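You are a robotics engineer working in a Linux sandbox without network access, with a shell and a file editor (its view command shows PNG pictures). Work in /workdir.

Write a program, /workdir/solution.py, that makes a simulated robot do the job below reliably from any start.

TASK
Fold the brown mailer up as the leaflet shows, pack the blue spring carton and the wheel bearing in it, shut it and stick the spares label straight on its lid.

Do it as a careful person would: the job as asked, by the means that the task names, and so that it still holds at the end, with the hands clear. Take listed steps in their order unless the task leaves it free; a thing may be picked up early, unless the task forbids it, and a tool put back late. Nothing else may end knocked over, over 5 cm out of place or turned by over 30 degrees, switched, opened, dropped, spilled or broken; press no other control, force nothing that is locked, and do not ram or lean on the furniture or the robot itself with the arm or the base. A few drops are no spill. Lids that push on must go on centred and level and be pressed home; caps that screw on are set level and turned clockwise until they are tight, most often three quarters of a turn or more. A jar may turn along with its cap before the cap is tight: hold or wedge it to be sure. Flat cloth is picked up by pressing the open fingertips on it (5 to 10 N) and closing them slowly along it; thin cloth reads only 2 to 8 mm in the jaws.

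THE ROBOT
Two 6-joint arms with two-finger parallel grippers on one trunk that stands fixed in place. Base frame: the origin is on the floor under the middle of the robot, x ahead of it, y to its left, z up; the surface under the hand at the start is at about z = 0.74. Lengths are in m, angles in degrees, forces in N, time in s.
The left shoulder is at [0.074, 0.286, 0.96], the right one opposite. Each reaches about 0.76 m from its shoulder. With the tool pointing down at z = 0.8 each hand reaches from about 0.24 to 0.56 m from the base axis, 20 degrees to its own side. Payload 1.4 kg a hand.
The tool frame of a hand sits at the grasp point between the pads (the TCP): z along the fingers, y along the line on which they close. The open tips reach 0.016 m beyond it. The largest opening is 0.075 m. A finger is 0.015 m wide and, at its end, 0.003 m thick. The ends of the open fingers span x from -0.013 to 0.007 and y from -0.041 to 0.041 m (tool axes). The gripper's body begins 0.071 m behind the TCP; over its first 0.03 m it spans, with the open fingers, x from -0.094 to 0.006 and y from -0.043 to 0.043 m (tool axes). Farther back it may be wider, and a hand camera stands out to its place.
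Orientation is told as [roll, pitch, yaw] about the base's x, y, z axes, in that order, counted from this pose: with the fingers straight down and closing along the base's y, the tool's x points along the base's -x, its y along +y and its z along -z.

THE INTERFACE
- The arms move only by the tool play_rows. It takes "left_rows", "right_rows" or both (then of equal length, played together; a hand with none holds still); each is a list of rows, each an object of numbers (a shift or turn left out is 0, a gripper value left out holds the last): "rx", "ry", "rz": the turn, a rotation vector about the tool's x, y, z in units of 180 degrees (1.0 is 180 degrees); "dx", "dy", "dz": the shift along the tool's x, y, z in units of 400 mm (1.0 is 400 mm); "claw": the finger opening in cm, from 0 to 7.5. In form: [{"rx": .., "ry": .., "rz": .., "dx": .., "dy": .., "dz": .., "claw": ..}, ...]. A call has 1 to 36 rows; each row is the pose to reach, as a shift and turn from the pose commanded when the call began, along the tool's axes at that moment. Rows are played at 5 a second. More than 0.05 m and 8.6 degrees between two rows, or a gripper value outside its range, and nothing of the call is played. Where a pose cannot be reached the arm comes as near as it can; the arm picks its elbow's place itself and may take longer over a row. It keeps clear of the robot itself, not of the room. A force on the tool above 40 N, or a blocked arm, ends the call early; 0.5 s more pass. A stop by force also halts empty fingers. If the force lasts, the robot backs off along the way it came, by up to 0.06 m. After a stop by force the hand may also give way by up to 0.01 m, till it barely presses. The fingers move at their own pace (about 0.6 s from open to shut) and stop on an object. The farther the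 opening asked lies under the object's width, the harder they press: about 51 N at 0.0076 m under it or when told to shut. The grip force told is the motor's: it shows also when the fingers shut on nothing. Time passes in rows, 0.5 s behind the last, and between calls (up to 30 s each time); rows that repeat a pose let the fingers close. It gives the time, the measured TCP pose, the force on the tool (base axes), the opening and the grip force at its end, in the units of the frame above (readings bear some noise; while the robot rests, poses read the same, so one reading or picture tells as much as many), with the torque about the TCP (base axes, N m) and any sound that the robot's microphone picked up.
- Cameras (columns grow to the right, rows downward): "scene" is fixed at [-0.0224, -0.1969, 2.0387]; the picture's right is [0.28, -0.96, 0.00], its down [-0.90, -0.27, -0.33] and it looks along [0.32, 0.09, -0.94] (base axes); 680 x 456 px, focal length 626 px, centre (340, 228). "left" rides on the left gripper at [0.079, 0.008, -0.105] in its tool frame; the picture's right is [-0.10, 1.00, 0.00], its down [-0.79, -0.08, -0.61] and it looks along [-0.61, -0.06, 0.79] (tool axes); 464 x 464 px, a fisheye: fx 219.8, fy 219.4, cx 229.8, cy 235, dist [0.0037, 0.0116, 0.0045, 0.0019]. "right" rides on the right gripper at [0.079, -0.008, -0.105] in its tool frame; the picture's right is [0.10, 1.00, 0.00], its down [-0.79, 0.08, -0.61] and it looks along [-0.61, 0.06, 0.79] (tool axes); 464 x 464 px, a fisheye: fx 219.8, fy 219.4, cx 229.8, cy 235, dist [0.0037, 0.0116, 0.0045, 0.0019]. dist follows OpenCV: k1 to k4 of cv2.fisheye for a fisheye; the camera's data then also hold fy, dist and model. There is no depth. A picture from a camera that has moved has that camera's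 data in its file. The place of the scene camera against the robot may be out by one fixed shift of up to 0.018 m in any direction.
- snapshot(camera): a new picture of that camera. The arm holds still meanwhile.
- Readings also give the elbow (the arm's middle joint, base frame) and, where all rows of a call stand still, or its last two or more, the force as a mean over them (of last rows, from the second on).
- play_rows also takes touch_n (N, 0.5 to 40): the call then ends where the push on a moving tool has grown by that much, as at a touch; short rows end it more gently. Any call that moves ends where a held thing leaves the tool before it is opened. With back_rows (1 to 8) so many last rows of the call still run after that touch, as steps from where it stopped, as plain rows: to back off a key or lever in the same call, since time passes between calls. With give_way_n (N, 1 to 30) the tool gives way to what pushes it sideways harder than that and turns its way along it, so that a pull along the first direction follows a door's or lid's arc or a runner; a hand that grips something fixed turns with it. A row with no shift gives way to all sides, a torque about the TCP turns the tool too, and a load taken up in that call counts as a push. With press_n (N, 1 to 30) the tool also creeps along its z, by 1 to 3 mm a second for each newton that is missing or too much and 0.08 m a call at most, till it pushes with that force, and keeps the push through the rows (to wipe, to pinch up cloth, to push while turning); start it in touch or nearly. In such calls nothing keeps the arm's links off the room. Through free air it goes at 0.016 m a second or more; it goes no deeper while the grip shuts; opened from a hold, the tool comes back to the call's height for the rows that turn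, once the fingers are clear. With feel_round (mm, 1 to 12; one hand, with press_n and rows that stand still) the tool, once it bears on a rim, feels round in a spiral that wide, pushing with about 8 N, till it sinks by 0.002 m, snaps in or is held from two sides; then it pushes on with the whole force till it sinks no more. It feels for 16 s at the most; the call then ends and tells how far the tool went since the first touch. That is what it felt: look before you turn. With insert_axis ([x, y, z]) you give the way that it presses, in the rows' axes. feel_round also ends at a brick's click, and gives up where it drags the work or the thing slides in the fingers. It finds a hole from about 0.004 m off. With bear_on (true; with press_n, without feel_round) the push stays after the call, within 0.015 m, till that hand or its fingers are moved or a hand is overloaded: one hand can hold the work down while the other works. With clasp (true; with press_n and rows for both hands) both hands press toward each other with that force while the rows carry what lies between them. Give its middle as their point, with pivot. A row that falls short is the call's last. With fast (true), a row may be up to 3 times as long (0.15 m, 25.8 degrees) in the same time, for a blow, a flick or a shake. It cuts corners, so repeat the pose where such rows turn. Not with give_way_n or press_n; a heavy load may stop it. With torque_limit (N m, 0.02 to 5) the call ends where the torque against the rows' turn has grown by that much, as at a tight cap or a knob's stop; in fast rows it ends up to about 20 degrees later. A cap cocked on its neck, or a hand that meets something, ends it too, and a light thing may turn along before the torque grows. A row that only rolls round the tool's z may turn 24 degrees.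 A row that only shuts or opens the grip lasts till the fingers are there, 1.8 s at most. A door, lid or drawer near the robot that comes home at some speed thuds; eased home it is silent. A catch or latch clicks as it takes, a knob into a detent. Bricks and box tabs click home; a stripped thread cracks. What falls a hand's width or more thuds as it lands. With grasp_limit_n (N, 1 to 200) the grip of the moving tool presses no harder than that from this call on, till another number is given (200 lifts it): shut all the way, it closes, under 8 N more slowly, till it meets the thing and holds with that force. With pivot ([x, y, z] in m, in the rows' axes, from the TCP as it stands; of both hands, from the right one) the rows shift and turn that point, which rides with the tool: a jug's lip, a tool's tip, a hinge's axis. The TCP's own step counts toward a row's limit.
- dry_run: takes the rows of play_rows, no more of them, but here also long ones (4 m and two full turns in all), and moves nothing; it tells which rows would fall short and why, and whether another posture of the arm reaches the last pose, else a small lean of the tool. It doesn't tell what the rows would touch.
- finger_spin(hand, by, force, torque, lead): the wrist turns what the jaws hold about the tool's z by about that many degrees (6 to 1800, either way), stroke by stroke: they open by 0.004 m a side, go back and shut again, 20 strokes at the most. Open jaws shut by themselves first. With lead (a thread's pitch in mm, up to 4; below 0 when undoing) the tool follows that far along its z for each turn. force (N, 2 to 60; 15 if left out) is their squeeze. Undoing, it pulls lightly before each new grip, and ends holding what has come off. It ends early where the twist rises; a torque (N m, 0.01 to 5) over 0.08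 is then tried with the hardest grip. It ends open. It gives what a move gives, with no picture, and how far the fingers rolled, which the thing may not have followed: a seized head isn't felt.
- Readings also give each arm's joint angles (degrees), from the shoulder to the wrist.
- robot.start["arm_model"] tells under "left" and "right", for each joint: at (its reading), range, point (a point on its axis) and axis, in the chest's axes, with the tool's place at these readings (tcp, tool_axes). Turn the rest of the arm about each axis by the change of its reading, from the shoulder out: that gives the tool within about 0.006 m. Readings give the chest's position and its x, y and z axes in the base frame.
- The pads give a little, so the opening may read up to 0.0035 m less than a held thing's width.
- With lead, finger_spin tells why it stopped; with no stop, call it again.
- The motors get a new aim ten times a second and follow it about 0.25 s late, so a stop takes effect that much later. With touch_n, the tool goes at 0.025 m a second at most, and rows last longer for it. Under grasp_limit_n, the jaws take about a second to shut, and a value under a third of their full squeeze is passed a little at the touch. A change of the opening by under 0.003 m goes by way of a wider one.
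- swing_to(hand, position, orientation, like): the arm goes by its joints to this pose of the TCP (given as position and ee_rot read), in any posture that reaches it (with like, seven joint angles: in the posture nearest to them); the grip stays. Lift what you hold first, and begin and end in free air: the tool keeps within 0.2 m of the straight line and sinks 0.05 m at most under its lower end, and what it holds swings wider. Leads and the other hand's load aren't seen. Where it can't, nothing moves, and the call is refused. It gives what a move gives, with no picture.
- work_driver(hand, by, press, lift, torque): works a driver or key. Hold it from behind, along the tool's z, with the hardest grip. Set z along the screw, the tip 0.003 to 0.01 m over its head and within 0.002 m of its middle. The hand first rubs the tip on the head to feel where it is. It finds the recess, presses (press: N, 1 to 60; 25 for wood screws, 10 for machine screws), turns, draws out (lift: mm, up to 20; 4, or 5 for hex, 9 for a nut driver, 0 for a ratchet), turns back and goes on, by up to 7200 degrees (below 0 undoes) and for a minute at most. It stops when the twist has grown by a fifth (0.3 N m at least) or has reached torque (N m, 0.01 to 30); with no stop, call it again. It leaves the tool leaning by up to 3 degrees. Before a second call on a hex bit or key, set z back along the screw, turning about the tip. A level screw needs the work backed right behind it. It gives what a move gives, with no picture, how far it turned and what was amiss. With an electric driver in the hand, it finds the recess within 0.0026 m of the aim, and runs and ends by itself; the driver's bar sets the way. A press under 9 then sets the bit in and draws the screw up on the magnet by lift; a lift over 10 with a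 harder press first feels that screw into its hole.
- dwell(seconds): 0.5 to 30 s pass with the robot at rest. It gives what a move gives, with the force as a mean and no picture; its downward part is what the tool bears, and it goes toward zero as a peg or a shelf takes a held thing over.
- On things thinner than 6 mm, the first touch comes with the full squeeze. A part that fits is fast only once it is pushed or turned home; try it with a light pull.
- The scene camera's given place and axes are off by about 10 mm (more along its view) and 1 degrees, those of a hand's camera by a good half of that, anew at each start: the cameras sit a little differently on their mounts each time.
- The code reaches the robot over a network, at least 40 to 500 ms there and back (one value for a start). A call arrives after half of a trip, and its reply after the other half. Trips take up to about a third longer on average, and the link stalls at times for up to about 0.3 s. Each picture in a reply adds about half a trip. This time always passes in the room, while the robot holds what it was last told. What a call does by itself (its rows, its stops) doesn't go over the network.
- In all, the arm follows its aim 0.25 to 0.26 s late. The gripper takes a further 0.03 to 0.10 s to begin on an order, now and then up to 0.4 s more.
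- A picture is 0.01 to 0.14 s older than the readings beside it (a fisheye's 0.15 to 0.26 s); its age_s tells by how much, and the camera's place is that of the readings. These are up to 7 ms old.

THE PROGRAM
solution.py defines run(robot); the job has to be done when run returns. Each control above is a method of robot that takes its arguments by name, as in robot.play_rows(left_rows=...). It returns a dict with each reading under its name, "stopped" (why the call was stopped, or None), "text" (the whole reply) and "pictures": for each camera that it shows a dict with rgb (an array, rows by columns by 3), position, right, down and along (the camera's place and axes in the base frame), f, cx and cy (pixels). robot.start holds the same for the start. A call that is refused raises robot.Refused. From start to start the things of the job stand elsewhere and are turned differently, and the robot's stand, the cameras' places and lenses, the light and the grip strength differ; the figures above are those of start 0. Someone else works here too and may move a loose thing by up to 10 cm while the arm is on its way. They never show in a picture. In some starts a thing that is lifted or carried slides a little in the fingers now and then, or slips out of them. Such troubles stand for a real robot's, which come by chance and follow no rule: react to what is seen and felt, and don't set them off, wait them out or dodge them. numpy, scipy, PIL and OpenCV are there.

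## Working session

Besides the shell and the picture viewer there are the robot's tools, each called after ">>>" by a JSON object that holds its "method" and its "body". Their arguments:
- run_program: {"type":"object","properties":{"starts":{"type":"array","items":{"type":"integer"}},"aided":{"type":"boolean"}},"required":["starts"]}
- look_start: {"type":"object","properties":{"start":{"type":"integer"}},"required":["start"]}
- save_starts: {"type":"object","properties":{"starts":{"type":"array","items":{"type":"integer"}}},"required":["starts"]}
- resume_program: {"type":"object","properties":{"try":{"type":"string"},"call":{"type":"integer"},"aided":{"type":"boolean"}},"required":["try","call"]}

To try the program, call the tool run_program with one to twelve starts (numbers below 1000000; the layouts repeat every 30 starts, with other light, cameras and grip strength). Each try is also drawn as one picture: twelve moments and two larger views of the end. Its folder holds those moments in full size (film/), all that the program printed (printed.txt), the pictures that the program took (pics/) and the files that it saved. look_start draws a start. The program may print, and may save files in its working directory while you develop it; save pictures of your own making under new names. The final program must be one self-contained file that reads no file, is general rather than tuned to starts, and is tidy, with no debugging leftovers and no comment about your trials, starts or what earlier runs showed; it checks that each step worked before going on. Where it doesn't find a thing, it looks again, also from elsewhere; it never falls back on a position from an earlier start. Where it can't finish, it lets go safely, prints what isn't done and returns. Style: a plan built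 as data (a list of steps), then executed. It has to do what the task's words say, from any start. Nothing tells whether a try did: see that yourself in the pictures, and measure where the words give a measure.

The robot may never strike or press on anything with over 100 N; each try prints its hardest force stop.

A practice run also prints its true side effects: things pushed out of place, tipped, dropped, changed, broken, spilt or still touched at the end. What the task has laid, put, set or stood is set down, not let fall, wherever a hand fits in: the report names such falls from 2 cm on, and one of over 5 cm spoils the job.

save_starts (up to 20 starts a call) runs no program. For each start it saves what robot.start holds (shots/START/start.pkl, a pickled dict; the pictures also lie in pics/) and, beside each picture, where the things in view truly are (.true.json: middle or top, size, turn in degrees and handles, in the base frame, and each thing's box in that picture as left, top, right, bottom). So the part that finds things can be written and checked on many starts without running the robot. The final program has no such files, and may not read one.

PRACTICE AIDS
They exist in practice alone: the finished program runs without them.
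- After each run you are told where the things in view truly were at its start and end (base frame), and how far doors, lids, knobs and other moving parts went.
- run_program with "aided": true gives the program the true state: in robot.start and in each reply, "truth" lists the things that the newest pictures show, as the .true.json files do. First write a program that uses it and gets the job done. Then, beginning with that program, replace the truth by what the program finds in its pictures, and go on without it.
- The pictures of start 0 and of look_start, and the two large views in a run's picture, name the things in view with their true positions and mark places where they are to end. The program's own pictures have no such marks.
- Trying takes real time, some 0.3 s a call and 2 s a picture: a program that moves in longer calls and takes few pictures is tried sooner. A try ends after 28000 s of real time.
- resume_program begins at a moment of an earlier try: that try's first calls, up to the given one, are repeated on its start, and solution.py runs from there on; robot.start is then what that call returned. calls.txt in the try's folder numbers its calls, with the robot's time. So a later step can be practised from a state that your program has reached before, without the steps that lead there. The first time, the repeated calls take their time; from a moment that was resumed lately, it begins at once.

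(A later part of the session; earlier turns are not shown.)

```bash
cd /workdir && ls -la . src && wc -l src/*.py
```

```text
.:
total 152
drwxr-xr-x  9 agent agent  4096 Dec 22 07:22 .
drwxr-xr-x 22 root  root   4096 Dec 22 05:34 ..
drwxr-xr-x  2 agent agent  4096 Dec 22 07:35 __pycache__
-rw-r--r--  1 agent agent   567 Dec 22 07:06 env.py
-rw-r--r--  1 agent agent  2376 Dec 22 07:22 fake.py
-rw-r--r--  1 agent agent  1342 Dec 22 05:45 geo.py
-rw-r--r--  1 agent agent   319 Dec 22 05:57 lg.py
-rw-r--r--  1 agent agent   155 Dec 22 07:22 mk.sh
drwxr-xr-x  2 agent agent  4096 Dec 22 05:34 pics
drwxr-xr-x 34 agent agent  4096 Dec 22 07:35 runs
drwxr-xr-x 32 agent agent  4096 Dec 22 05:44 shots
-rw-r--r--  1 agent agent 48474 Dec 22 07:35 solution.py
drwxr-xr-x  2 agent agent  4096 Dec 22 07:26 src
drwxr-xr-x  3 agent agent  4096 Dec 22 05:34 start0
-rw-r--r--  1 agent agent  5215 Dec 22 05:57 t_cal.py
-rw-r--r--  1 agent agent  1773 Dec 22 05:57 t_cal2.py
-rw-r--r--  1 agent agent  1202 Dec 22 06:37 t_ekf.py
-rw-r--r--  1 agent agent  1515 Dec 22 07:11 t_hand.py
-rw-r--r--  1 agent agent  1715 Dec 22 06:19 t_kp.py
-rw-r--r--  1 agent agent  1353 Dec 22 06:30 t_lay.py
-rw-r--r--  1 agent agent  2137 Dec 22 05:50 t_rect.py
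-rw-r--r--  1 agent agent  1761 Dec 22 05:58 t_tip.py
-rw-r--r--  1 agent agent   848 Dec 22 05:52 t_ws.py
drwxr-xr-x  4 agent agent  4096 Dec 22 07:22 v

src:
total 124
drwxr-xr-x 2 agent agent 4096 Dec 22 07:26 .
drwxr-xr-x 9 agent agent 4096 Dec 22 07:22 ..
-rw-r--r-- 1 agent agent 2623 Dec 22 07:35 clear.py
-rw-r--r-- 1 agent agent 8021 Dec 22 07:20 core.py
-rw-r--r-- 1 agent agent 4025 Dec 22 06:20 exp.py
-rw-r--r-- 1 agent agent 3904 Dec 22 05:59 flat0.py
-rw-r--r-- 1 agent agent 9448 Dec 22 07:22 lab.py
-rw-r--r-- 1 agent agent 4863 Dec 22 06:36 mailer.py
-rw-r--r-- 1 agent agent 8425 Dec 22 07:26 rig.py
-rw-r--r-- 1 agent agent 2480 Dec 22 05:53 rig0.py
-rw-r--r-- 1 agent agent 5333 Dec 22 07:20 sight.py
-rw-r--r-- 1 agent agent 2279 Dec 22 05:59 tips.py
-rw-r--r-- 1 agent agent 6271 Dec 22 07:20 world.py
-rw-r--r-- 1 agent agent 2686 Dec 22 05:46 x0.py
-rw-r--r-- 1 agent agent 1736 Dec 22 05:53 x1.py
-rw-r--r-- 1 agent agent 1520 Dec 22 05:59 x2.py
-rw-r--r-- 1 agent agent 2703 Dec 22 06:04 x3.py
-rw-r--r-- 1 agent agent 4509 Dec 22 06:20 x4.py
-rw-r--r-- 1 agent agent 2464 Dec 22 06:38 x5.py
-rw-r--r-- 1 agent agent 4009 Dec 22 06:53 x6.py
-rw-r--r-- 1 agent agent 1472 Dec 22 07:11 x7.py
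-rw-r--r-- 1 agent agent 1211 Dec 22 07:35 x8.py
   60 src/clear.py
  204 src/core.py
   64 src/exp.py
   54 src/flat0.py
  143 src/lab.py
  100 src/mailer.py
  168 src/rig.py
   50 src/rig0.py
   94 src/sight.py
   46 src/tips.py
  135 src/world.py
   51 src/x0.py
   28 src/x1.py
   28 src/x2.py
   54 src/x3.py
   74 src/x4.py
   41 src/x5.py
   63 src/x6.py
   23 src/x7.py
   22 src/x8.py
 1502 total
```

```bash
cd /workdir && cat src/core.py src/tips.py src/mailer.py
```

```text
import time

import cv2
import numpy as np
from scipy.spatial.transform import Rotation

SIDES = ("left", "right")
DOWN = np.diag([-1.0, 1.0, -1.0])
UP = np.array([0.0, 0.0, 1.0])
TABLE = 0.74
TIP = 0.016


# ---------------------------------------------------------------- geometry

def unit(v):
    v = np.asarray(v, float)
    return v / np.linalg.norm(v)


def turn(axis, degrees):
    """Rotation matrix about a unit axis."""
    x, y, z = axis
    k = np.array([[0, -z, y], [z, 0, -x], [-y, x, 0]])
    a = np.radians(degrees)
    return np.eye(3) + np.sin(a) * k + (1 - np.cos(a)) * k @ k


def attitude(yaw=0.0, pitch=0.0, roll=0.0):
    """Tool axes for angles counted from the fingers-down pose."""
    return turn((0, 0, 1), yaw) @ turn((0, 1, 0), pitch) @ turn((1, 0, 0), roll) @ DOWN


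def frame(rotation=None, position=(0, 0, 0)):
    t = np.eye(4)
    if rotation is not None:
        t[:3, :3] = rotation
    t[:3, 3] = position
    return t


def inverse(t):
    return frame(t[:3, :3].T, -t[:3, :3].T @ t[:3, 3])


def carry(t, points):
    return np.asarray(points, float) @ t[:3, :3].T + t[:3, 3]


def about(axis, point, degrees):
    r = turn(axis, degrees)
    return frame(r, np.asarray(point) - r @ point)


def rotvec(rotation):
    return Rotation.from_matrix(rotation).as_rotvec()


def nudge(v):
    """Frame of a shift v[:3] and a rotation vector v[3:]."""
    return frame(Rotation.from_rotvec(v[3:6]).as_matrix(), v[:3])


def blend(a, b, share):
    w = rotvec(a[:3, :3].T @ b[:3, :3])
    return frame(a[:3, :3] @ Rotation.from_rotvec(w * share).as_matrix(),
                 a[:3, 3] + share * (b[:3, 3] - a[:3, 3]))


def apart(a, b):
    """Distance (m) and angle (degrees) between two frames."""
    return (np.linalg.norm(a[:3, 3] - b[:3, 3]),
            np.degrees(np.linalg.norm(rotvec(a[:3, :3].T @ b[:3, :3]))))


def wrap(degrees):
    return (degrees + 180.0) % 360.0 - 180.0


# -------------------------------------------------------------- kinematics

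def tool_reading(reply, side):
    roll, pitch, yaw = reply[side + "_ee_rot"]
    return frame(attitude(yaw, pitch, roll), reply[side + "_position"])


class Chain:
    """One arm's six joints, from the model that the robot gives at the start."""

    def __init__(self, start, side):
        model = start["arm_model"][side]
        keep = [i for i, a in enumerate(model["axis"]) if np.linalg.norm(a) > 0.5]
        self.keep = keep
        self.at = np.array(model["at"])[keep]
        self.limits = np.array(model["range"])[keep]
        self.axes = [unit(model["axis"][i]) for i in keep]
        chest = np.array(start["chest position"])
        self.points = [np.array(model["point"][i]) + chest for i in keep]
        u, _, v = np.linalg.svd(np.array(model["tool_axes"]).T)
        self.tool = frame(u @ v, np.array(model["tcp"]) + chest)
        wrist = self.points[5] + self.axes[5] * ((self.points[4] - self.points[5]) @ self.axes[5])
        self.wrist = carry(inverse(self.tool), wrist)
        out = unit((wrist - self.points[0]) * (1, 1, 0))
        plane = np.array([((p - self.points[0]) @ out, p[2]) for p in (*self.points[1:4], wrist)])
        self.shoulder, self.lengths = plane[0], np.linalg.norm(np.diff(plane, axis=0), axis=1)
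        self.zero = self.angles(self.tool)
        self.senses = np.sign(wrap(self.angles(self.forward(self.at + 2.0)) - self.zero))

    def links(self, q):
        t, out = np.eye(4), []
        for axis, point, angle in zip(self.axes, self.points, q - self.at):
            t = t @ about(axis, point, angle)
            out.append(t)
        return out

    def forward(self, q):
        return self.links(q)[-1] @ self.tool

    def jacobian(self, q):
        links = self.links(q)
        tool = links[-1] @ self.tool
        axes = np.array([t[:3, :3] @ a for t, a in zip(links, self.axes)])
        points = np.array([carry(t, p) for t, p in zip(links, self.points)])
        return tool, np.hstack([np.cross(axes, tool[:3, 3] - points), axes]).T

    def weight_torque(self, q):
        """The torque of the arm's own weight about each joint (N m)."""
        links = self.links(q)
        points = np.array([carry(t, p) for t, p in zip(links, self.points)])
        axes = np.array([t[:3, :3] @ a for t, a in zip(links, self.axes)])
        centres = np.array([points[0], *(points[1:4] + points[2:5]) / 2, points[5],
                            carry(links[-1] @ self.tool, (-0.04, 0, -0.085))])
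        masses = np.array([0.0, 1.47, 0.98, 0.47, 0.4, 0.55])
        moments = np.cumsum((centres * masses[:, None])[::-1], 0)[::-1]
        levers = moments - points * np.cumsum(masses[::-1])[::-1, None]
        return -9.81 * (levers[:, 1] * axes[:, 0] - levers[:, 0] * axes[:, 1])

    def angles(self, tool):
        """The six angles that make up a posture, each from a zero of its own (degrees)."""
        wrist = carry(tool, self.wrist)
        heading = np.arctan2(*(wrist - self.points[0])[1::-1])
        out = np.array([np.cos(heading), np.sin(heading), 0.0])
        across, fingers = np.cross(UP, out), tool[:3, 2]
        dip = np.arctan2(-fingers[2], fingers @ out)
        upper, fore, last = self.lengths
        reach = (wrist - self.points[0]) @ out - self.shoulder[0] - last * np.cos(dip)
        rise = wrist[2] - self.shoulder[1] + last * np.sin(dip)
        bend = np.arccos(np.clip((reach ** 2 + rise ** 2 - upper ** 2 - fore ** 2) / (2 * upper * fore), -1, 1))
        lift = -np.arctan2(rise, reach) - np.arctan2(fore * np.sin(bend), upper + fore * np.cos(bend))
        swivel = np.sin(dip) * out + np.cos(dip) * UP
        roll = np.arctan2(swivel @ tool[:3, 1], -swivel @ tool[:3, 0])
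        return np.degrees([heading, lift, bend, dip - lift - bend, np.arcsin(fingers @ across), roll])

    def solve(self, goal):
        """Joint angles for a pose of the tool, whether or not the joints go that far."""
        return self.at + self.senses * wrap(self.angles(goal) - self.zero)

    def slack(self, q):
        """By how many degrees each joint keeps off its nearer end."""
        return np.minimum(q - self.limits[:, 0], self.limits[:, 1] - q)


# ----------------------------------------------------------------- cameras

class View:
    """A picture with its lens and its place."""

    def __init__(self, data):
        self.rgb = np.asarray(data["rgb"])
        u, _, v = np.linalg.svd(np.array([data["right"], data["down"], data["along"]], float).T)
        self.pose = frame(u @ v, data["position"])
        self.f = np.array([data["f"], data.get("fy", data["f"])], float)
        self.centre = np.array([data["cx"], data["cy"]], float)
        self.dist = np.array(data["dist"], float) if "dist" in data else None

    def bend(self, angle):
        k, a = self.dist, angle * angle
        return angle * (1 + a * (k[0] + a * (k[1] + a * (k[2] + a * k[3]))))

    def pixels(self, local):
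        """Pixels of points given in the camera's own frame."""
        if self.dist is None:
            return local[..., :2] / np.maximum(local[..., 2:], 1e-6) * self.f + self.centre
        r = np.linalg.norm(local[..., :2], axis=-1, keepdims=True) + 1e-12
        return local[..., :2] / r * self.bend(np.arctan2(r, local[..., 2:])) * self.f + self.centre

    def project(self, points):
        return self.pixels(carry(inverse(self.pose), points))

    def rays(self, pixels):
        """Unit rays, in the camera's own frame."""
        xy = (np.asarray(pixels, float) - self.centre) / self.f
        r = np.linalg.norm(xy, axis=-1, keepdims=True) + 1e-12
        if self.dist is None:
            angle = np.arctan(r)
        else:
            angle = np.minimum(r, 1.6)
            for _ in range(8):
                angle -= 0.8 * (self.bend(angle) - np.minimum(r, 1.6))
        return np.concatenate([xy / r * np.sin(angle), np.cos(angle)], -1)

    def onto(self, pixels, height):
        rays = self.rays(pixels) @ self.pose[:3, :3].T
        return self.pose[:3, 3] + rays * ((height - self.pose[2, 3]) / rays[..., 2:])


# Outlines of the two open fingertips in the left hand's picture, in pixels from each tip's end.
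TIP_OUTLINES = ([(5.0, 30.0), (4.8, 14.0), (1.8, 0.6), (-1.8, 0.0), (-18.8, 28.0)],
                [(19.5, 27.5), (1.8, 0.0), (-1.9, 0.7), (-2.3, 16.0), (-0.8, 30.0)])
TIP_CORNER = np.array([0.0059, 0.0392, 0.016])


def sample(image, pixels):
    return cv2.remap(image, pixels[..., 0].astype("f4"), pixels[..., 1].astype("f4"),
                     cv2.INTER_LINEAR, borderMode=cv2.BORDER_REPLICATE)


def find_tip(shade, outline, guess):
    """Pixel of a dark fingertip's end near the guess, and how well its outline stands out."""
    points, normals = [], []
    for a, b in zip(outline[:-1], outline[1:]):
        length = np.linalg.norm(b - a)
        count = int(length) if length > 5 else 14
        points += [a + (b - a) * (k + 0.5) / count for k in range(count)]
        normals += [np.array([a[1] - b[1], b[0] - a[0]]) / length] * count
    points, normals = np.array(points), np.array(normals)
    normals *= np.sign(((points - [0, 20]) * normals).sum(1).mean())
    best = np.asarray(guess, float)
    for reach, step in ((26, 1.0), (1.5, 0.15)):
        ticks = np.arange(-reach, reach + step / 2, step)
        shifts = best + np.stack(np.meshgrid(ticks, ticks), -1).reshape(-1, 2)
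        at = shifts[:, None] + points
        inner, outer = sample(shade, at - 0.8 * normals), sample(shade, at + 0.8 * normals)
        score = (np.clip(outer - inner, -0.2, None) / (outer + inner + 10)).mean(1) if step == 1 else (outer - inner).mean(1)
        if step == 1:
            quality = score.max()
        best = shifts[score.argmax()]
    return best, quality


def find_tips(view, mount, side):
    """Pixels of the two open fingertips; the first is the one on the tool's -y."""
    shade = cv2.GaussianBlur(view.rgb[..., :2].astype("f4").mean(-1), (0, 0), 0.6)
    outlines = [np.array(o) for o in TIP_OUTLINES]
    if side == "right":
        outlines = [o * [-1, 1] for o in outlines[::-1]]
    corners = np.array([TIP_CORNER * [1, -1, 1], TIP_CORNER])
    guesses = view.pixels(carry(inverse(mount), corners))
    found = [find_tip(shade, o, g) for o, g in zip(outlines, guesses)]
    return np.array([f[0] for f in found]), min(f[1] for f in found), corners


# -------------------------------------------------------------- the mailer

CARD = 0.003


def both_halves(half):
    return half + [(-x, y) for x, y in half[::-1]]


def die_line():
    """Each panel of the blank: parent, a point on its crease, the way it runs, outline (mm).

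    The mailer's own frame: x to its right, y toward its lid, z up from under its floor.
    """
    panels = {
        "floor": (None, (0, 0), (0, 1), both_halves([(93.3, -56.5), (93.3, 56.5)])),
        "front wall": ("floor", (0, -56.5), (0, -1), both_halves(
            [(3, -106.5), (8, -110.5), (10, -115.5), (90, -115.5), (90, -56.5)])),
        "back wall": ("floor", (0, 56.5), (0, 1), both_halves([(90, 56.5), (90, 115.7)])),
        "lid": ("back wall", (0, 115.7), (0, 1), both_halves([(82, 115.7), (82, 225)])),
        "tuck flap": ("lid", (0, 225), (0, 1), both_halves([(77, 225), (77, 260), (72, 273), (60, 279)])),
    }
    ear = [(90, 60), (139, 61), (142, 64), (142, 99), (118, 111.5), (90, 113)]
    inner = [(159.2, 53.4), (217, 52), (217, 41), (221.5, 40), (221.5, 20), (217, 19)]
    sides = {
        "front ear": ("front wall", (90, -85), [(x, -y) for x, y in ear]),
        "back ear": ("back wall", (90, 85), ear),
        "outer wall": ("floor", (93.3, 0), [(93.3, -58), (152.4, -58), (152.4, 58), (93.3, 58)]),
        "wall top": ("outer wall", (152.4, 0), [(152.4, -53.5), (159.2, -53.4), (159.2, 53.4), (152.4, 53.5)]),
        "inner wall": ("wall top", (159.2, 0), inner + [(x, -y) for x, y in inner[::-1]]),
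        "lid wing": ("lid", (82, 170), [(82, 118), (100, 126), (118, 143), (132, 168), (132, 203), (82, 219)]),
    }
    for side, sign in (("left", -1), ("right", 1)):
        for name, (parent, (x, y), outline) in sides.items():
            parent = f"{side} {parent}" if parent in sides else parent
            panels[f"{side} {name}"] = (parent, (sign * x, y), (sign, 0), [(sign * a, b) for a, b in outline])
    return panels


class Blank:
    """The mailer as panels on creases, with points along the panels' edges."""

    def __init__(self):
        panels = die_line()
        self.names = list(panels)
        self.index = {name: k for k, name in enumerate(self.names)}
        self.parents = [self.index.get(p[0]) for p in panels.values()]
        self.pivots = np.array([(*p[1], 1.5) for p in panels.values()]) / 1000
        self.runs = np.array([(*p[2], 0.0) for p in panels.values()])
        self.axes = np.cross(self.runs, UP)
        self.outlines = [np.array(p[3], float) / 1000 for p in panels.values()]
        self.moved_by = np.eye(len(panels), dtype=bool)
        for k, parent in enumerate(self.parents):
            if parent is not None:
                self.moved_by[k] |= self.moved_by[parent]
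        self.chart = np.full((1201, 1201), -1, np.int32)
        for k, outline in enumerate(self.outlines):
            cv2.fillPoly(self.chart, [np.round(outline * 2000 + 600).astype(np.int32)], k)
        edges = [(k, *e) for k, outline in enumerate(self.outlines) for e in self.along(outline)]
        self.owner = np.array([e[0] for e in edges])
        self.points = np.array([e[1] for e in edges])
        self.normals = np.array([e[2] for e in edges])
        self.neighbour = self.panel_at(self.points + 0.0008 * self.normals)

    @staticmethod
    def along(outline, step=0.005):
        after = np.roll(outline, -1, 0)
        sense = np.sign((outline[:, 0] * after[:, 1] - outline[:, 1] * after[:, 0]).sum())
        for a, b in zip(outline, after):
            count = int(np.linalg.norm(b - a) / step)
            way = unit(b - a)
            for k in range(count if count > 1 else 0):
                yield (*(a + (b - a) * (k + 0.5) / count), 0.0), (sense * way[1], -sense * way[0], 0.0)

    def panel_at(self, flat):
        cell = np.clip(np.round(flat[..., :2] * 2000 + 600), 0, 1200).astype(int)
        return self.chart[cell[..., 1], cell[..., 0]]

    def frames(self, pose, folds):
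        """For each panel, the frame that takes its place in the flat blank to where it is."""
        out = [pose]
        for k in range(1, len(self.names)):
            out.append(out[self.parents[k]] @ about(self.axes[k], self.pivots[k], folds[k]))
        return np.array(out)

    def hits(self, frames, eye, rays):
        """The first panel that each ray meets (-1 for none), and how far off."""
        first, depth = np.full(len(rays), -1), np.full(len(rays), np.inf)
        for k, placed in enumerate(frames):
            origin, ways = carry(inverse(placed), eye), rays @ placed[:3, :3]
            for level in (0.0, CARD / 2, CARD):
                t = (level - origin[2]) / (ways[:, 2] + 1e-12)
                met = (t > 0) & (t < depth) & (self.panel_at(origin + ways * t[:, None]) == k)
                first[met], depth[met] = k, t[met]
        return first, depth


BLANK = Blank()
```

```bash
cd /workdir && cat src/world.py src/sight.py src/clear.py
```

```text
# --------------------------------------------------- what is known, and how well

STIFFNESS = np.array([80.0, 80.0, 80.0, 10.0, 10.0, 10.0])
OFFSET, SAG, BASE, MOUNT, DRIFT = slice(0, 6), slice(6, 12), slice(12, 18), slice(18, 24), slice(24, 30)
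ARM_SPREAD = np.r_[[2.0] * 6, 0.01, 0.05, 0.1, 0.3, 0.4, 0.01, [0.002] * 3, [0.004] * 3,
                   [0.004] * 3, [0.008] * 3, [0.0008] * 3, [0.004] * 3]
ARM_SAG = np.array([0.0, 0.0, 0.0, 0.4, 0.0, 0.0])
PART = {"left": np.arange(0, 30), "right": np.arange(30, 60), "scene": np.arange(60, 66),
        "box": np.arange(66, 72), "folds": np.arange(72, 72 + len(BLANK.names))}


def twist(before, after):
    """The small motion from one frame to another, as shift and turn about the origin."""
    spin = after[:3, :3] @ before[:3, :3].T - np.eye(3)
    w = np.array([spin[2, 1] - spin[1, 2], spin[0, 2] - spin[2, 0], spin[1, 0] - spin[0, 1]]) / 2
    return np.r_[after[:3, 3] - before[:3, 3] - np.cross(w, before[:3, 3]), w]


class World:
    """One Kalman filter over the arms' errors, the cameras' places and the mailer's shape."""

    def __init__(self, start):
        self.chains = {s: Chain(start, s) for s in SIDES}
        self.mounts = {s: inverse(tool_reading(start, s)) @ View(start["pictures"][s]).pose for s in SIDES}
        self.last_seen = {s: self.chains[s].at.copy() for s in SIDES}
        spread = np.r_[ARM_SPREAD, ARM_SPREAD, [0.012] * 3, [0.02] * 3, [1e-4] * 6, [0.1] * len(BLANK.names)]
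        self.x = np.zeros(len(spread))
        self.cov = np.diag(spread ** 2)
        for side in SIDES:
            self.x[PART[side][SAG]] = ARM_SAG

    def box(self, x=None):
        v = (self.x if x is None else x)[PART["box"]]
        return frame(turn(UP, v[5]) @ turn((0, 1, 0), v[4]) @ turn((1, 0, 0), v[3]), v[:3] + TABLE * UP)

    def panels(self, x=None):
        return BLANK.frames(self.box(x), (self.x if x is None else x)[PART["folds"]])

    def fold(self, name):
        return self.x[PART["folds"][BLANK.index[name]]]

    def forget(self, entries, values, spreads):
        self.x[entries] = values
        self.cov[entries, :] = self.cov[:, entries] = 0.0
        self.cov[entries, entries] = np.square(spreads)

    def put_box(self, x, y, yaw, shift=0.005, spin=2.0):
        self.forget(PART["box"], (x, y, 0, 0, 0, yaw), (shift, shift, 0.0007, 0.3, 0.3, spin))

    def put_fold(self, name, angle, spread):
        self.forget(PART["folds"][[BLANK.index[name]]], angle, spread)

    def joint_error(self, side, q, v):
        return v[OFFSET] + v[SAG] * self.chains[side].weight_torque(q)

    def nearness(self, side, q):
        return 0.9 * np.exp(-np.square(q - self.last_seen[side]).sum() / (2 * 25.0 ** 2))

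    def true_tool(self, side, q, x=None, fresh=False):
        """Where the tool truly is at these joint readings."""
        v = (self.x if x is None else x)[PART[side]]
        drift = v[DRIFT] * (1.0 if fresh else self.nearness(side, q))
        return nudge(v[BASE]) @ self.chains[side].forward(q + self.joint_error(side, q, v)) @ nudge(drift)

    def readings_for(self, side, goal):
        """Joint readings at which the tool truly is at the goal."""
        chain, v = self.chains[side], self.x[PART[side]]
        goal = inverse(nudge(v[BASE])) @ goal
        q = chain.solve(goal) - v[OFFSET]
        exact = chain.solve(goal @ inverse(nudge(v[DRIFT] * self.nearness(side, q))))
        return exact - self.joint_error(side, exact - self.joint_error(side, q, v), v)

    def mount(self, side, x):
        v = x[PART[side]][MOUNT]
        return frame(None, v[:3]) @ self.mounts[side] @ nudge(np.r_[0, 0, 0, v[3:]])

    def camera(self, shot, x=None):
        x = self.x if x is None else x
        if shot.camera == "scene":
            return shot.given @ nudge(x[PART["scene"]])
        return self.true_tool(shot.camera, shot.joints, x, True) @ self.mount(shot.camera, x)

    def arrive(self, shot):
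        """Let the part of an arm's error that belongs to one posture fade with the way since."""
        if shot.camera in SIDES:
            keep, entries = self.nearness(shot.camera, shot.joints), PART[shot.camera][DRIFT]
            self.x[entries] *= keep
            self.cov[entries, :] *= keep
            self.cov[:, entries] *= keep
            self.cov[entries, entries] += (1 - keep ** 2) * ARM_SPREAD[DRIFT] ** 2
            self.last_seen[shot.camera] = shot.joints

    def twists(self, shot, x):
        """For each panel, how it moves against the camera with each entry of the state."""
        out = np.zeros((len(BLANK.names), 6, len(x)))
        camera, box, panels = self.camera(shot, x), self.box(x), self.panels(x)
        for k in np.r_[PART[shot.camera], PART["box"]]:
            y = x.copy()
            y[k] += 1e-5
            moved = twist(box, self.box(y)) if k in PART["box"] else -twist(camera, self.camera(shot, y))
            out[:, :, k] = moved / 1e-5
        for k in range(1, len(panels)):
            axis = panels[k][:3, :3] @ BLANK.axes[k] * np.radians(1)
            out[BLANK.moved_by[:, k], :, PART["folds"][k]] = np.r_[
                np.cross(carry(panels[k], BLANK.pivots[k]), axis), axis]
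        return out

    def posterior(self, jac, weights):
        return np.linalg.solve(np.eye(len(self.x)) + self.cov @ (jac.T * weights) @ jac, self.cov)

    def absorb(self, x, cov):
        self.x, self.cov = x, (cov + cov.T) / 2

    def see_fingertips(self, shot):
        """Fix a hand camera's place on its mount from the open fingertips in its picture."""
        side = shot.camera
        found, quality, corners = find_tips(shot, self.mount(side, self.x), side)
        if quality < 0.1:
            return False

        def expected(x):
            return shot.pixels(carry(inverse(self.mount(side, x)), corners)).ravel()

        x = self.x.copy()
        for _ in range(3):
            jac = np.zeros((4, len(x)))
            for k in PART[side][MOUNT]:
                jac[:, k] = (expected(x + 1e-5 * np.eye(len(x))[k]) - expected(x)) / 1e-5
            weights = np.full(4, 0.3 ** -2)
            cov = self.posterior(jac, weights)
            x = self.x + cov @ (jac.T * weights) @ (found.ravel() - expected(x) + jac @ (x - self.x))
        self.absorb(x, cov)
        return True


# ------------------------------------------------- following the mailer's edges

class Shot(View):
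    """A picture, with what the edge search needs of it."""

    def __init__(self, data, camera, world):
        super().__init__(data)
        self.camera, self.given = camera, self.pose
        if camera in SIDES:
            self.joints = world.chains[camera].solve(self.given @ inverse(world.mounts[camera]))
        smooth = cv2.GaussianBlur(self.rgb.astype("f4"), (0, 0), 0.7)
        self.light, self.blue = smooth.mean(-1), smooth[..., 2].copy()
        self.warmth = np.log((smooth[..., 0] + 6) / (smooth[..., 2] + 6))

    def inside(self, pixels, margin=6):
        height, width = self.light.shape
        ok = (pixels > margin).all(-1) & (pixels < np.array([width, height]) - margin).all(-1)
        return ok & (np.linalg.norm(pixels - self.centre, axis=-1) < 228 if self.dist is not None else True)


class Edges:
    """The edges of the mailer that a picture should show, for one guess of the state."""

    def __init__(self, world, shot, x):
        panels, camera = world.panels(x), world.camera(shot, x)
        eye, placed = camera[:3, 3], panels[BLANK.owner]
        axes = placed[:, :3, :3]
        local_eye = np.einsum("nji,nj->ni", axes, eye - placed[:, :3, 3])
        cut_seen = ((local_eye - BLANK.points) * BLANK.normals).sum(1) > 0
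        level = np.where((local_eye[:, 2] > CARD / 2) != cut_seen, CARD, 0.0)
        points = np.einsum("nij,nj->ni", axes, BLANK.points + level[:, None] * UP) + placed[:, :3, 3]
        ways = np.einsum("nij,nj->ni", axes, np.cross(UP, BLANK.normals))
        into = np.einsum("nij,nj->ni", axes, -0.002 * BLANK.normals + (CARD / 2 - level[:, None]) * UP)
        to_camera = inverse(camera)
        pixels = shot.pixels(carry(to_camera, points))
        slopes = np.stack([(shot.pixels(carry(to_camera, points + 1e-5 * e)) - pixels) / 1e-5 for e in np.eye(3)], -1)
        along = np.einsum("nij,nj->ni", slopes, ways)
        across = np.c_[along[:, 1], -along[:, 0]] / (np.linalg.norm(along, axis=1, keepdims=True) + 1e-9)
        across *= -np.sign((across * np.einsum("nij,nj->ni", slopes, into)).sum(1))[:, None]

        def behind(offset):
            return BLANK.hits(panels, eye, shot.rays(pixels + offset * across) @ camera[:3, :3].T)

        distance = np.linalg.norm(points - eye, axis=1)
        (own, own_depth), (near, near_depth), (far, _) = behind(-1.2), behind(1.5), behind(5.0)
        keep = shot.inside(pixels) & (carry(to_camera, points)[:, 2] > 0) & (np.linalg.norm(along, axis=1) > 120)
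        keep &= (own == BLANK.owner) & (near != BLANK.owner) & (near_depth > distance - 0.002)
        keep &= (near < 0) & (far < 0)
        self.index, self.owner = np.flatnonzero(keep), BLANK.owner[keep]
        self.pixels, self.across, self.open = pixels[keep], across[keep], near[keep] < 0
        pull = np.einsum("ni,nij->nj", across, slopes)[keep]
        self.wrench = np.c_[pull, np.cross(points[keep], pull)]

    def jacobian(self, twists):
        return np.einsum("ni,nij->nj", self.wrench, twists[self.owner])

    def search(self, shot, reach):
        """How far across each edge the picture has it (pixels), and whether it was found."""
        ticks = np.arange(-np.ceil(reach.max()) - 3, np.ceil(reach.max()) + 3.01, 0.5)
        at = self.pixels[:, None] + self.across[:, None] * ticks[:, None]
        blue, warmth, light = sample(shot.blue, at), sample(shot.warmth, at), sample(shot.light, at)
        step = blue[:, 8:-4] - blue[:, 4:-8]
        ticks = ticks[6:-6]
        score = step * (warmth[:, :-12] - warmth[:, 12:] > 0.15) * (light[:, 12:] > light[:, :-12])
        score *= (light[:, :-12] > 0.2 * light[:, 12:]) * (np.abs(ticks) <= reach[:, None])
        best = np.clip((score * np.exp(-0.5 * (ticks / reach[:, None]) ** 2)).argmax(1), 1, len(ticks) - 2)
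        rows = np.arange(len(best))
        before, peak, after = (step[rows, best + k] for k in (-1, 0, 1))
        found = (score[rows, best] > 10) & (peak >= np.maximum(before, after) - 1)
        return ticks[best] + 0.5 * np.clip(0.5 * (before - after) / (before - 2 * peak + after - 1e-6), -1, 1), found


def follow_edges(world, shot, x=None):
    """Fit the state to a picture; gives the state, its covariance, the edges and which of them fit."""
    x = world.x.copy() if x is None else x.copy()
    twists, limit = world.twists(shot, x), 30.0
    for _ in range(7):
        edges = Edges(world, shot, x)
        if len(edges.owner) < 8:
            return world.x, world.cov, edges, np.zeros(len(edges.owner), bool)
        jac = edges.jacobian(twists)
        doubt = np.sqrt(np.maximum(np.einsum("ni,ni->n", jac @ world.cov, jac), 0))
        reach = np.clip(2.5 * doubt + 2, 2.5, limit)
        offsets, found = edges.search(shot, reach)
        target, change = offsets + jac @ (x - world.x), x - world.x
        for scale in (1.0, 0.5, 0.25, 0.15, 0.15):
            weights = found / (1 + ((target - jac @ change) / np.maximum(0.7, scale * reach)) ** 2) / 1.5 ** 2
            cov = world.posterior(jac, weights)
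            change = cov @ (jac.T * weights) @ target
        x, limit = world.x + change, max(3.0, min(limit, reach.max()) * 0.6)
    edges.miss = target - jac @ change
    return x, cov, edges, found & (np.abs(edges.miss) < 1.2)


# ------------------------------------------------------------ room for the arms

def hand_balls():
    """Balls that fill a shut hand (x, y, z, radius), and the finger that each rides on (or 0)."""
    balls = []
    for finger in (-1, 1):
        for z in (14, 6, -4, -16, -30, -44, -57):
            radius = 1.5 + 0.125 * (16 - z)
            for x in np.linspace(6 - radius, radius - 2 - 0.77 * (16 - z), 2 if z > -10 else 3):
                balls.append((x, finger * radius, z, radius, finger))
        balls.append((-84, finger * 10, -64, 10, finger))
    balls += [(x, y, -80, 12, 0) for x in (-82, -56, -31, -6) for y in (-45, -15, 15, 45)]
    balls += [(-44, 0, -115, 31, 0), (-44, 0, -142, 31, 0), (-44, 0, -168, 38, 0)]
    balls += [(15, 0, -130, 8, 0), (40, 0, -123, 8, 0), (62, 0, -117, 8, 0), (86, 0, -112, 22, 0)]
    balls = np.array(balls, float)
    return balls[:, :3] / 1000, balls[:, 3] / 1000, balls[:, 4]


HAND_CENTRES, HAND_RADII, HAND_FINGER = hand_balls()
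ARM_RADII = np.array([0.036, 0.036, 0.042, 0.036, 0.036, 0.042, 0.048, 0.055])


def arm_balls(chain, q, tool, gap):
    """Centres and radii of the balls that fill a hand and its forearm."""
    links = chain.links(q)
    elbow, knuckle = carry(links[2], chain.points[2]), carry(links[3], chain.points[3])
    wrist = carry(tool, chain.wrist)
    outward = np.cross(links[3][:3, :3] @ chain.axes[3] * chain.senses[3], wrist - knuckle) / chain.lengths[2]
    arm = [wrist - 0.05 * outward, (wrist + knuckle) / 2 - 0.04 * outward, *np.linspace(knuckle, elbow, 6)]
    hand = carry(tool, HAND_CENTRES + np.outer(HAND_FINGER, (0, gap / 2, 0)))
    return np.vstack([hand, arm]), np.r_[HAND_RADII, ARM_RADII]


class Block:
    """A box-shaped thing in the room."""

    def __init__(self, name, pose, size):
        self.name, self.pose, self.size = name, pose, np.asarray(size, float)

    def distance(self, points):
        out = np.abs((points - self.pose[:3, 3]) @ self.pose[:3, :3]) - self.size / 2
        return np.linalg.norm(np.maximum(out, 0), axis=-1) + np.minimum(out.max(-1), 0)


def panel_blocks(frames):
    blocks = []
    for name, outline, placed in zip(BLANK.names, BLANK.outlines, frames):
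        low, high = outline.min(0), outline.max(0)
        blocks.append(Block(name, placed @ frame(None, (*(low + high) / 2, CARD / 2)), (*high - low, CARD)))
    return blocks


def trunk_distance(points):
    return np.minimum(BEAM.distance(points), points[:, 0] - 0.09)


BEAM = Block("beam", frame(None, (0.0, 0.0, 0.565)), (0.316, 1.6, 0.6))
TOP = Block("table", frame(None, (0.6, 0.0, TABLE - 0.05)), (2.0, 3.0, 0.1))
```

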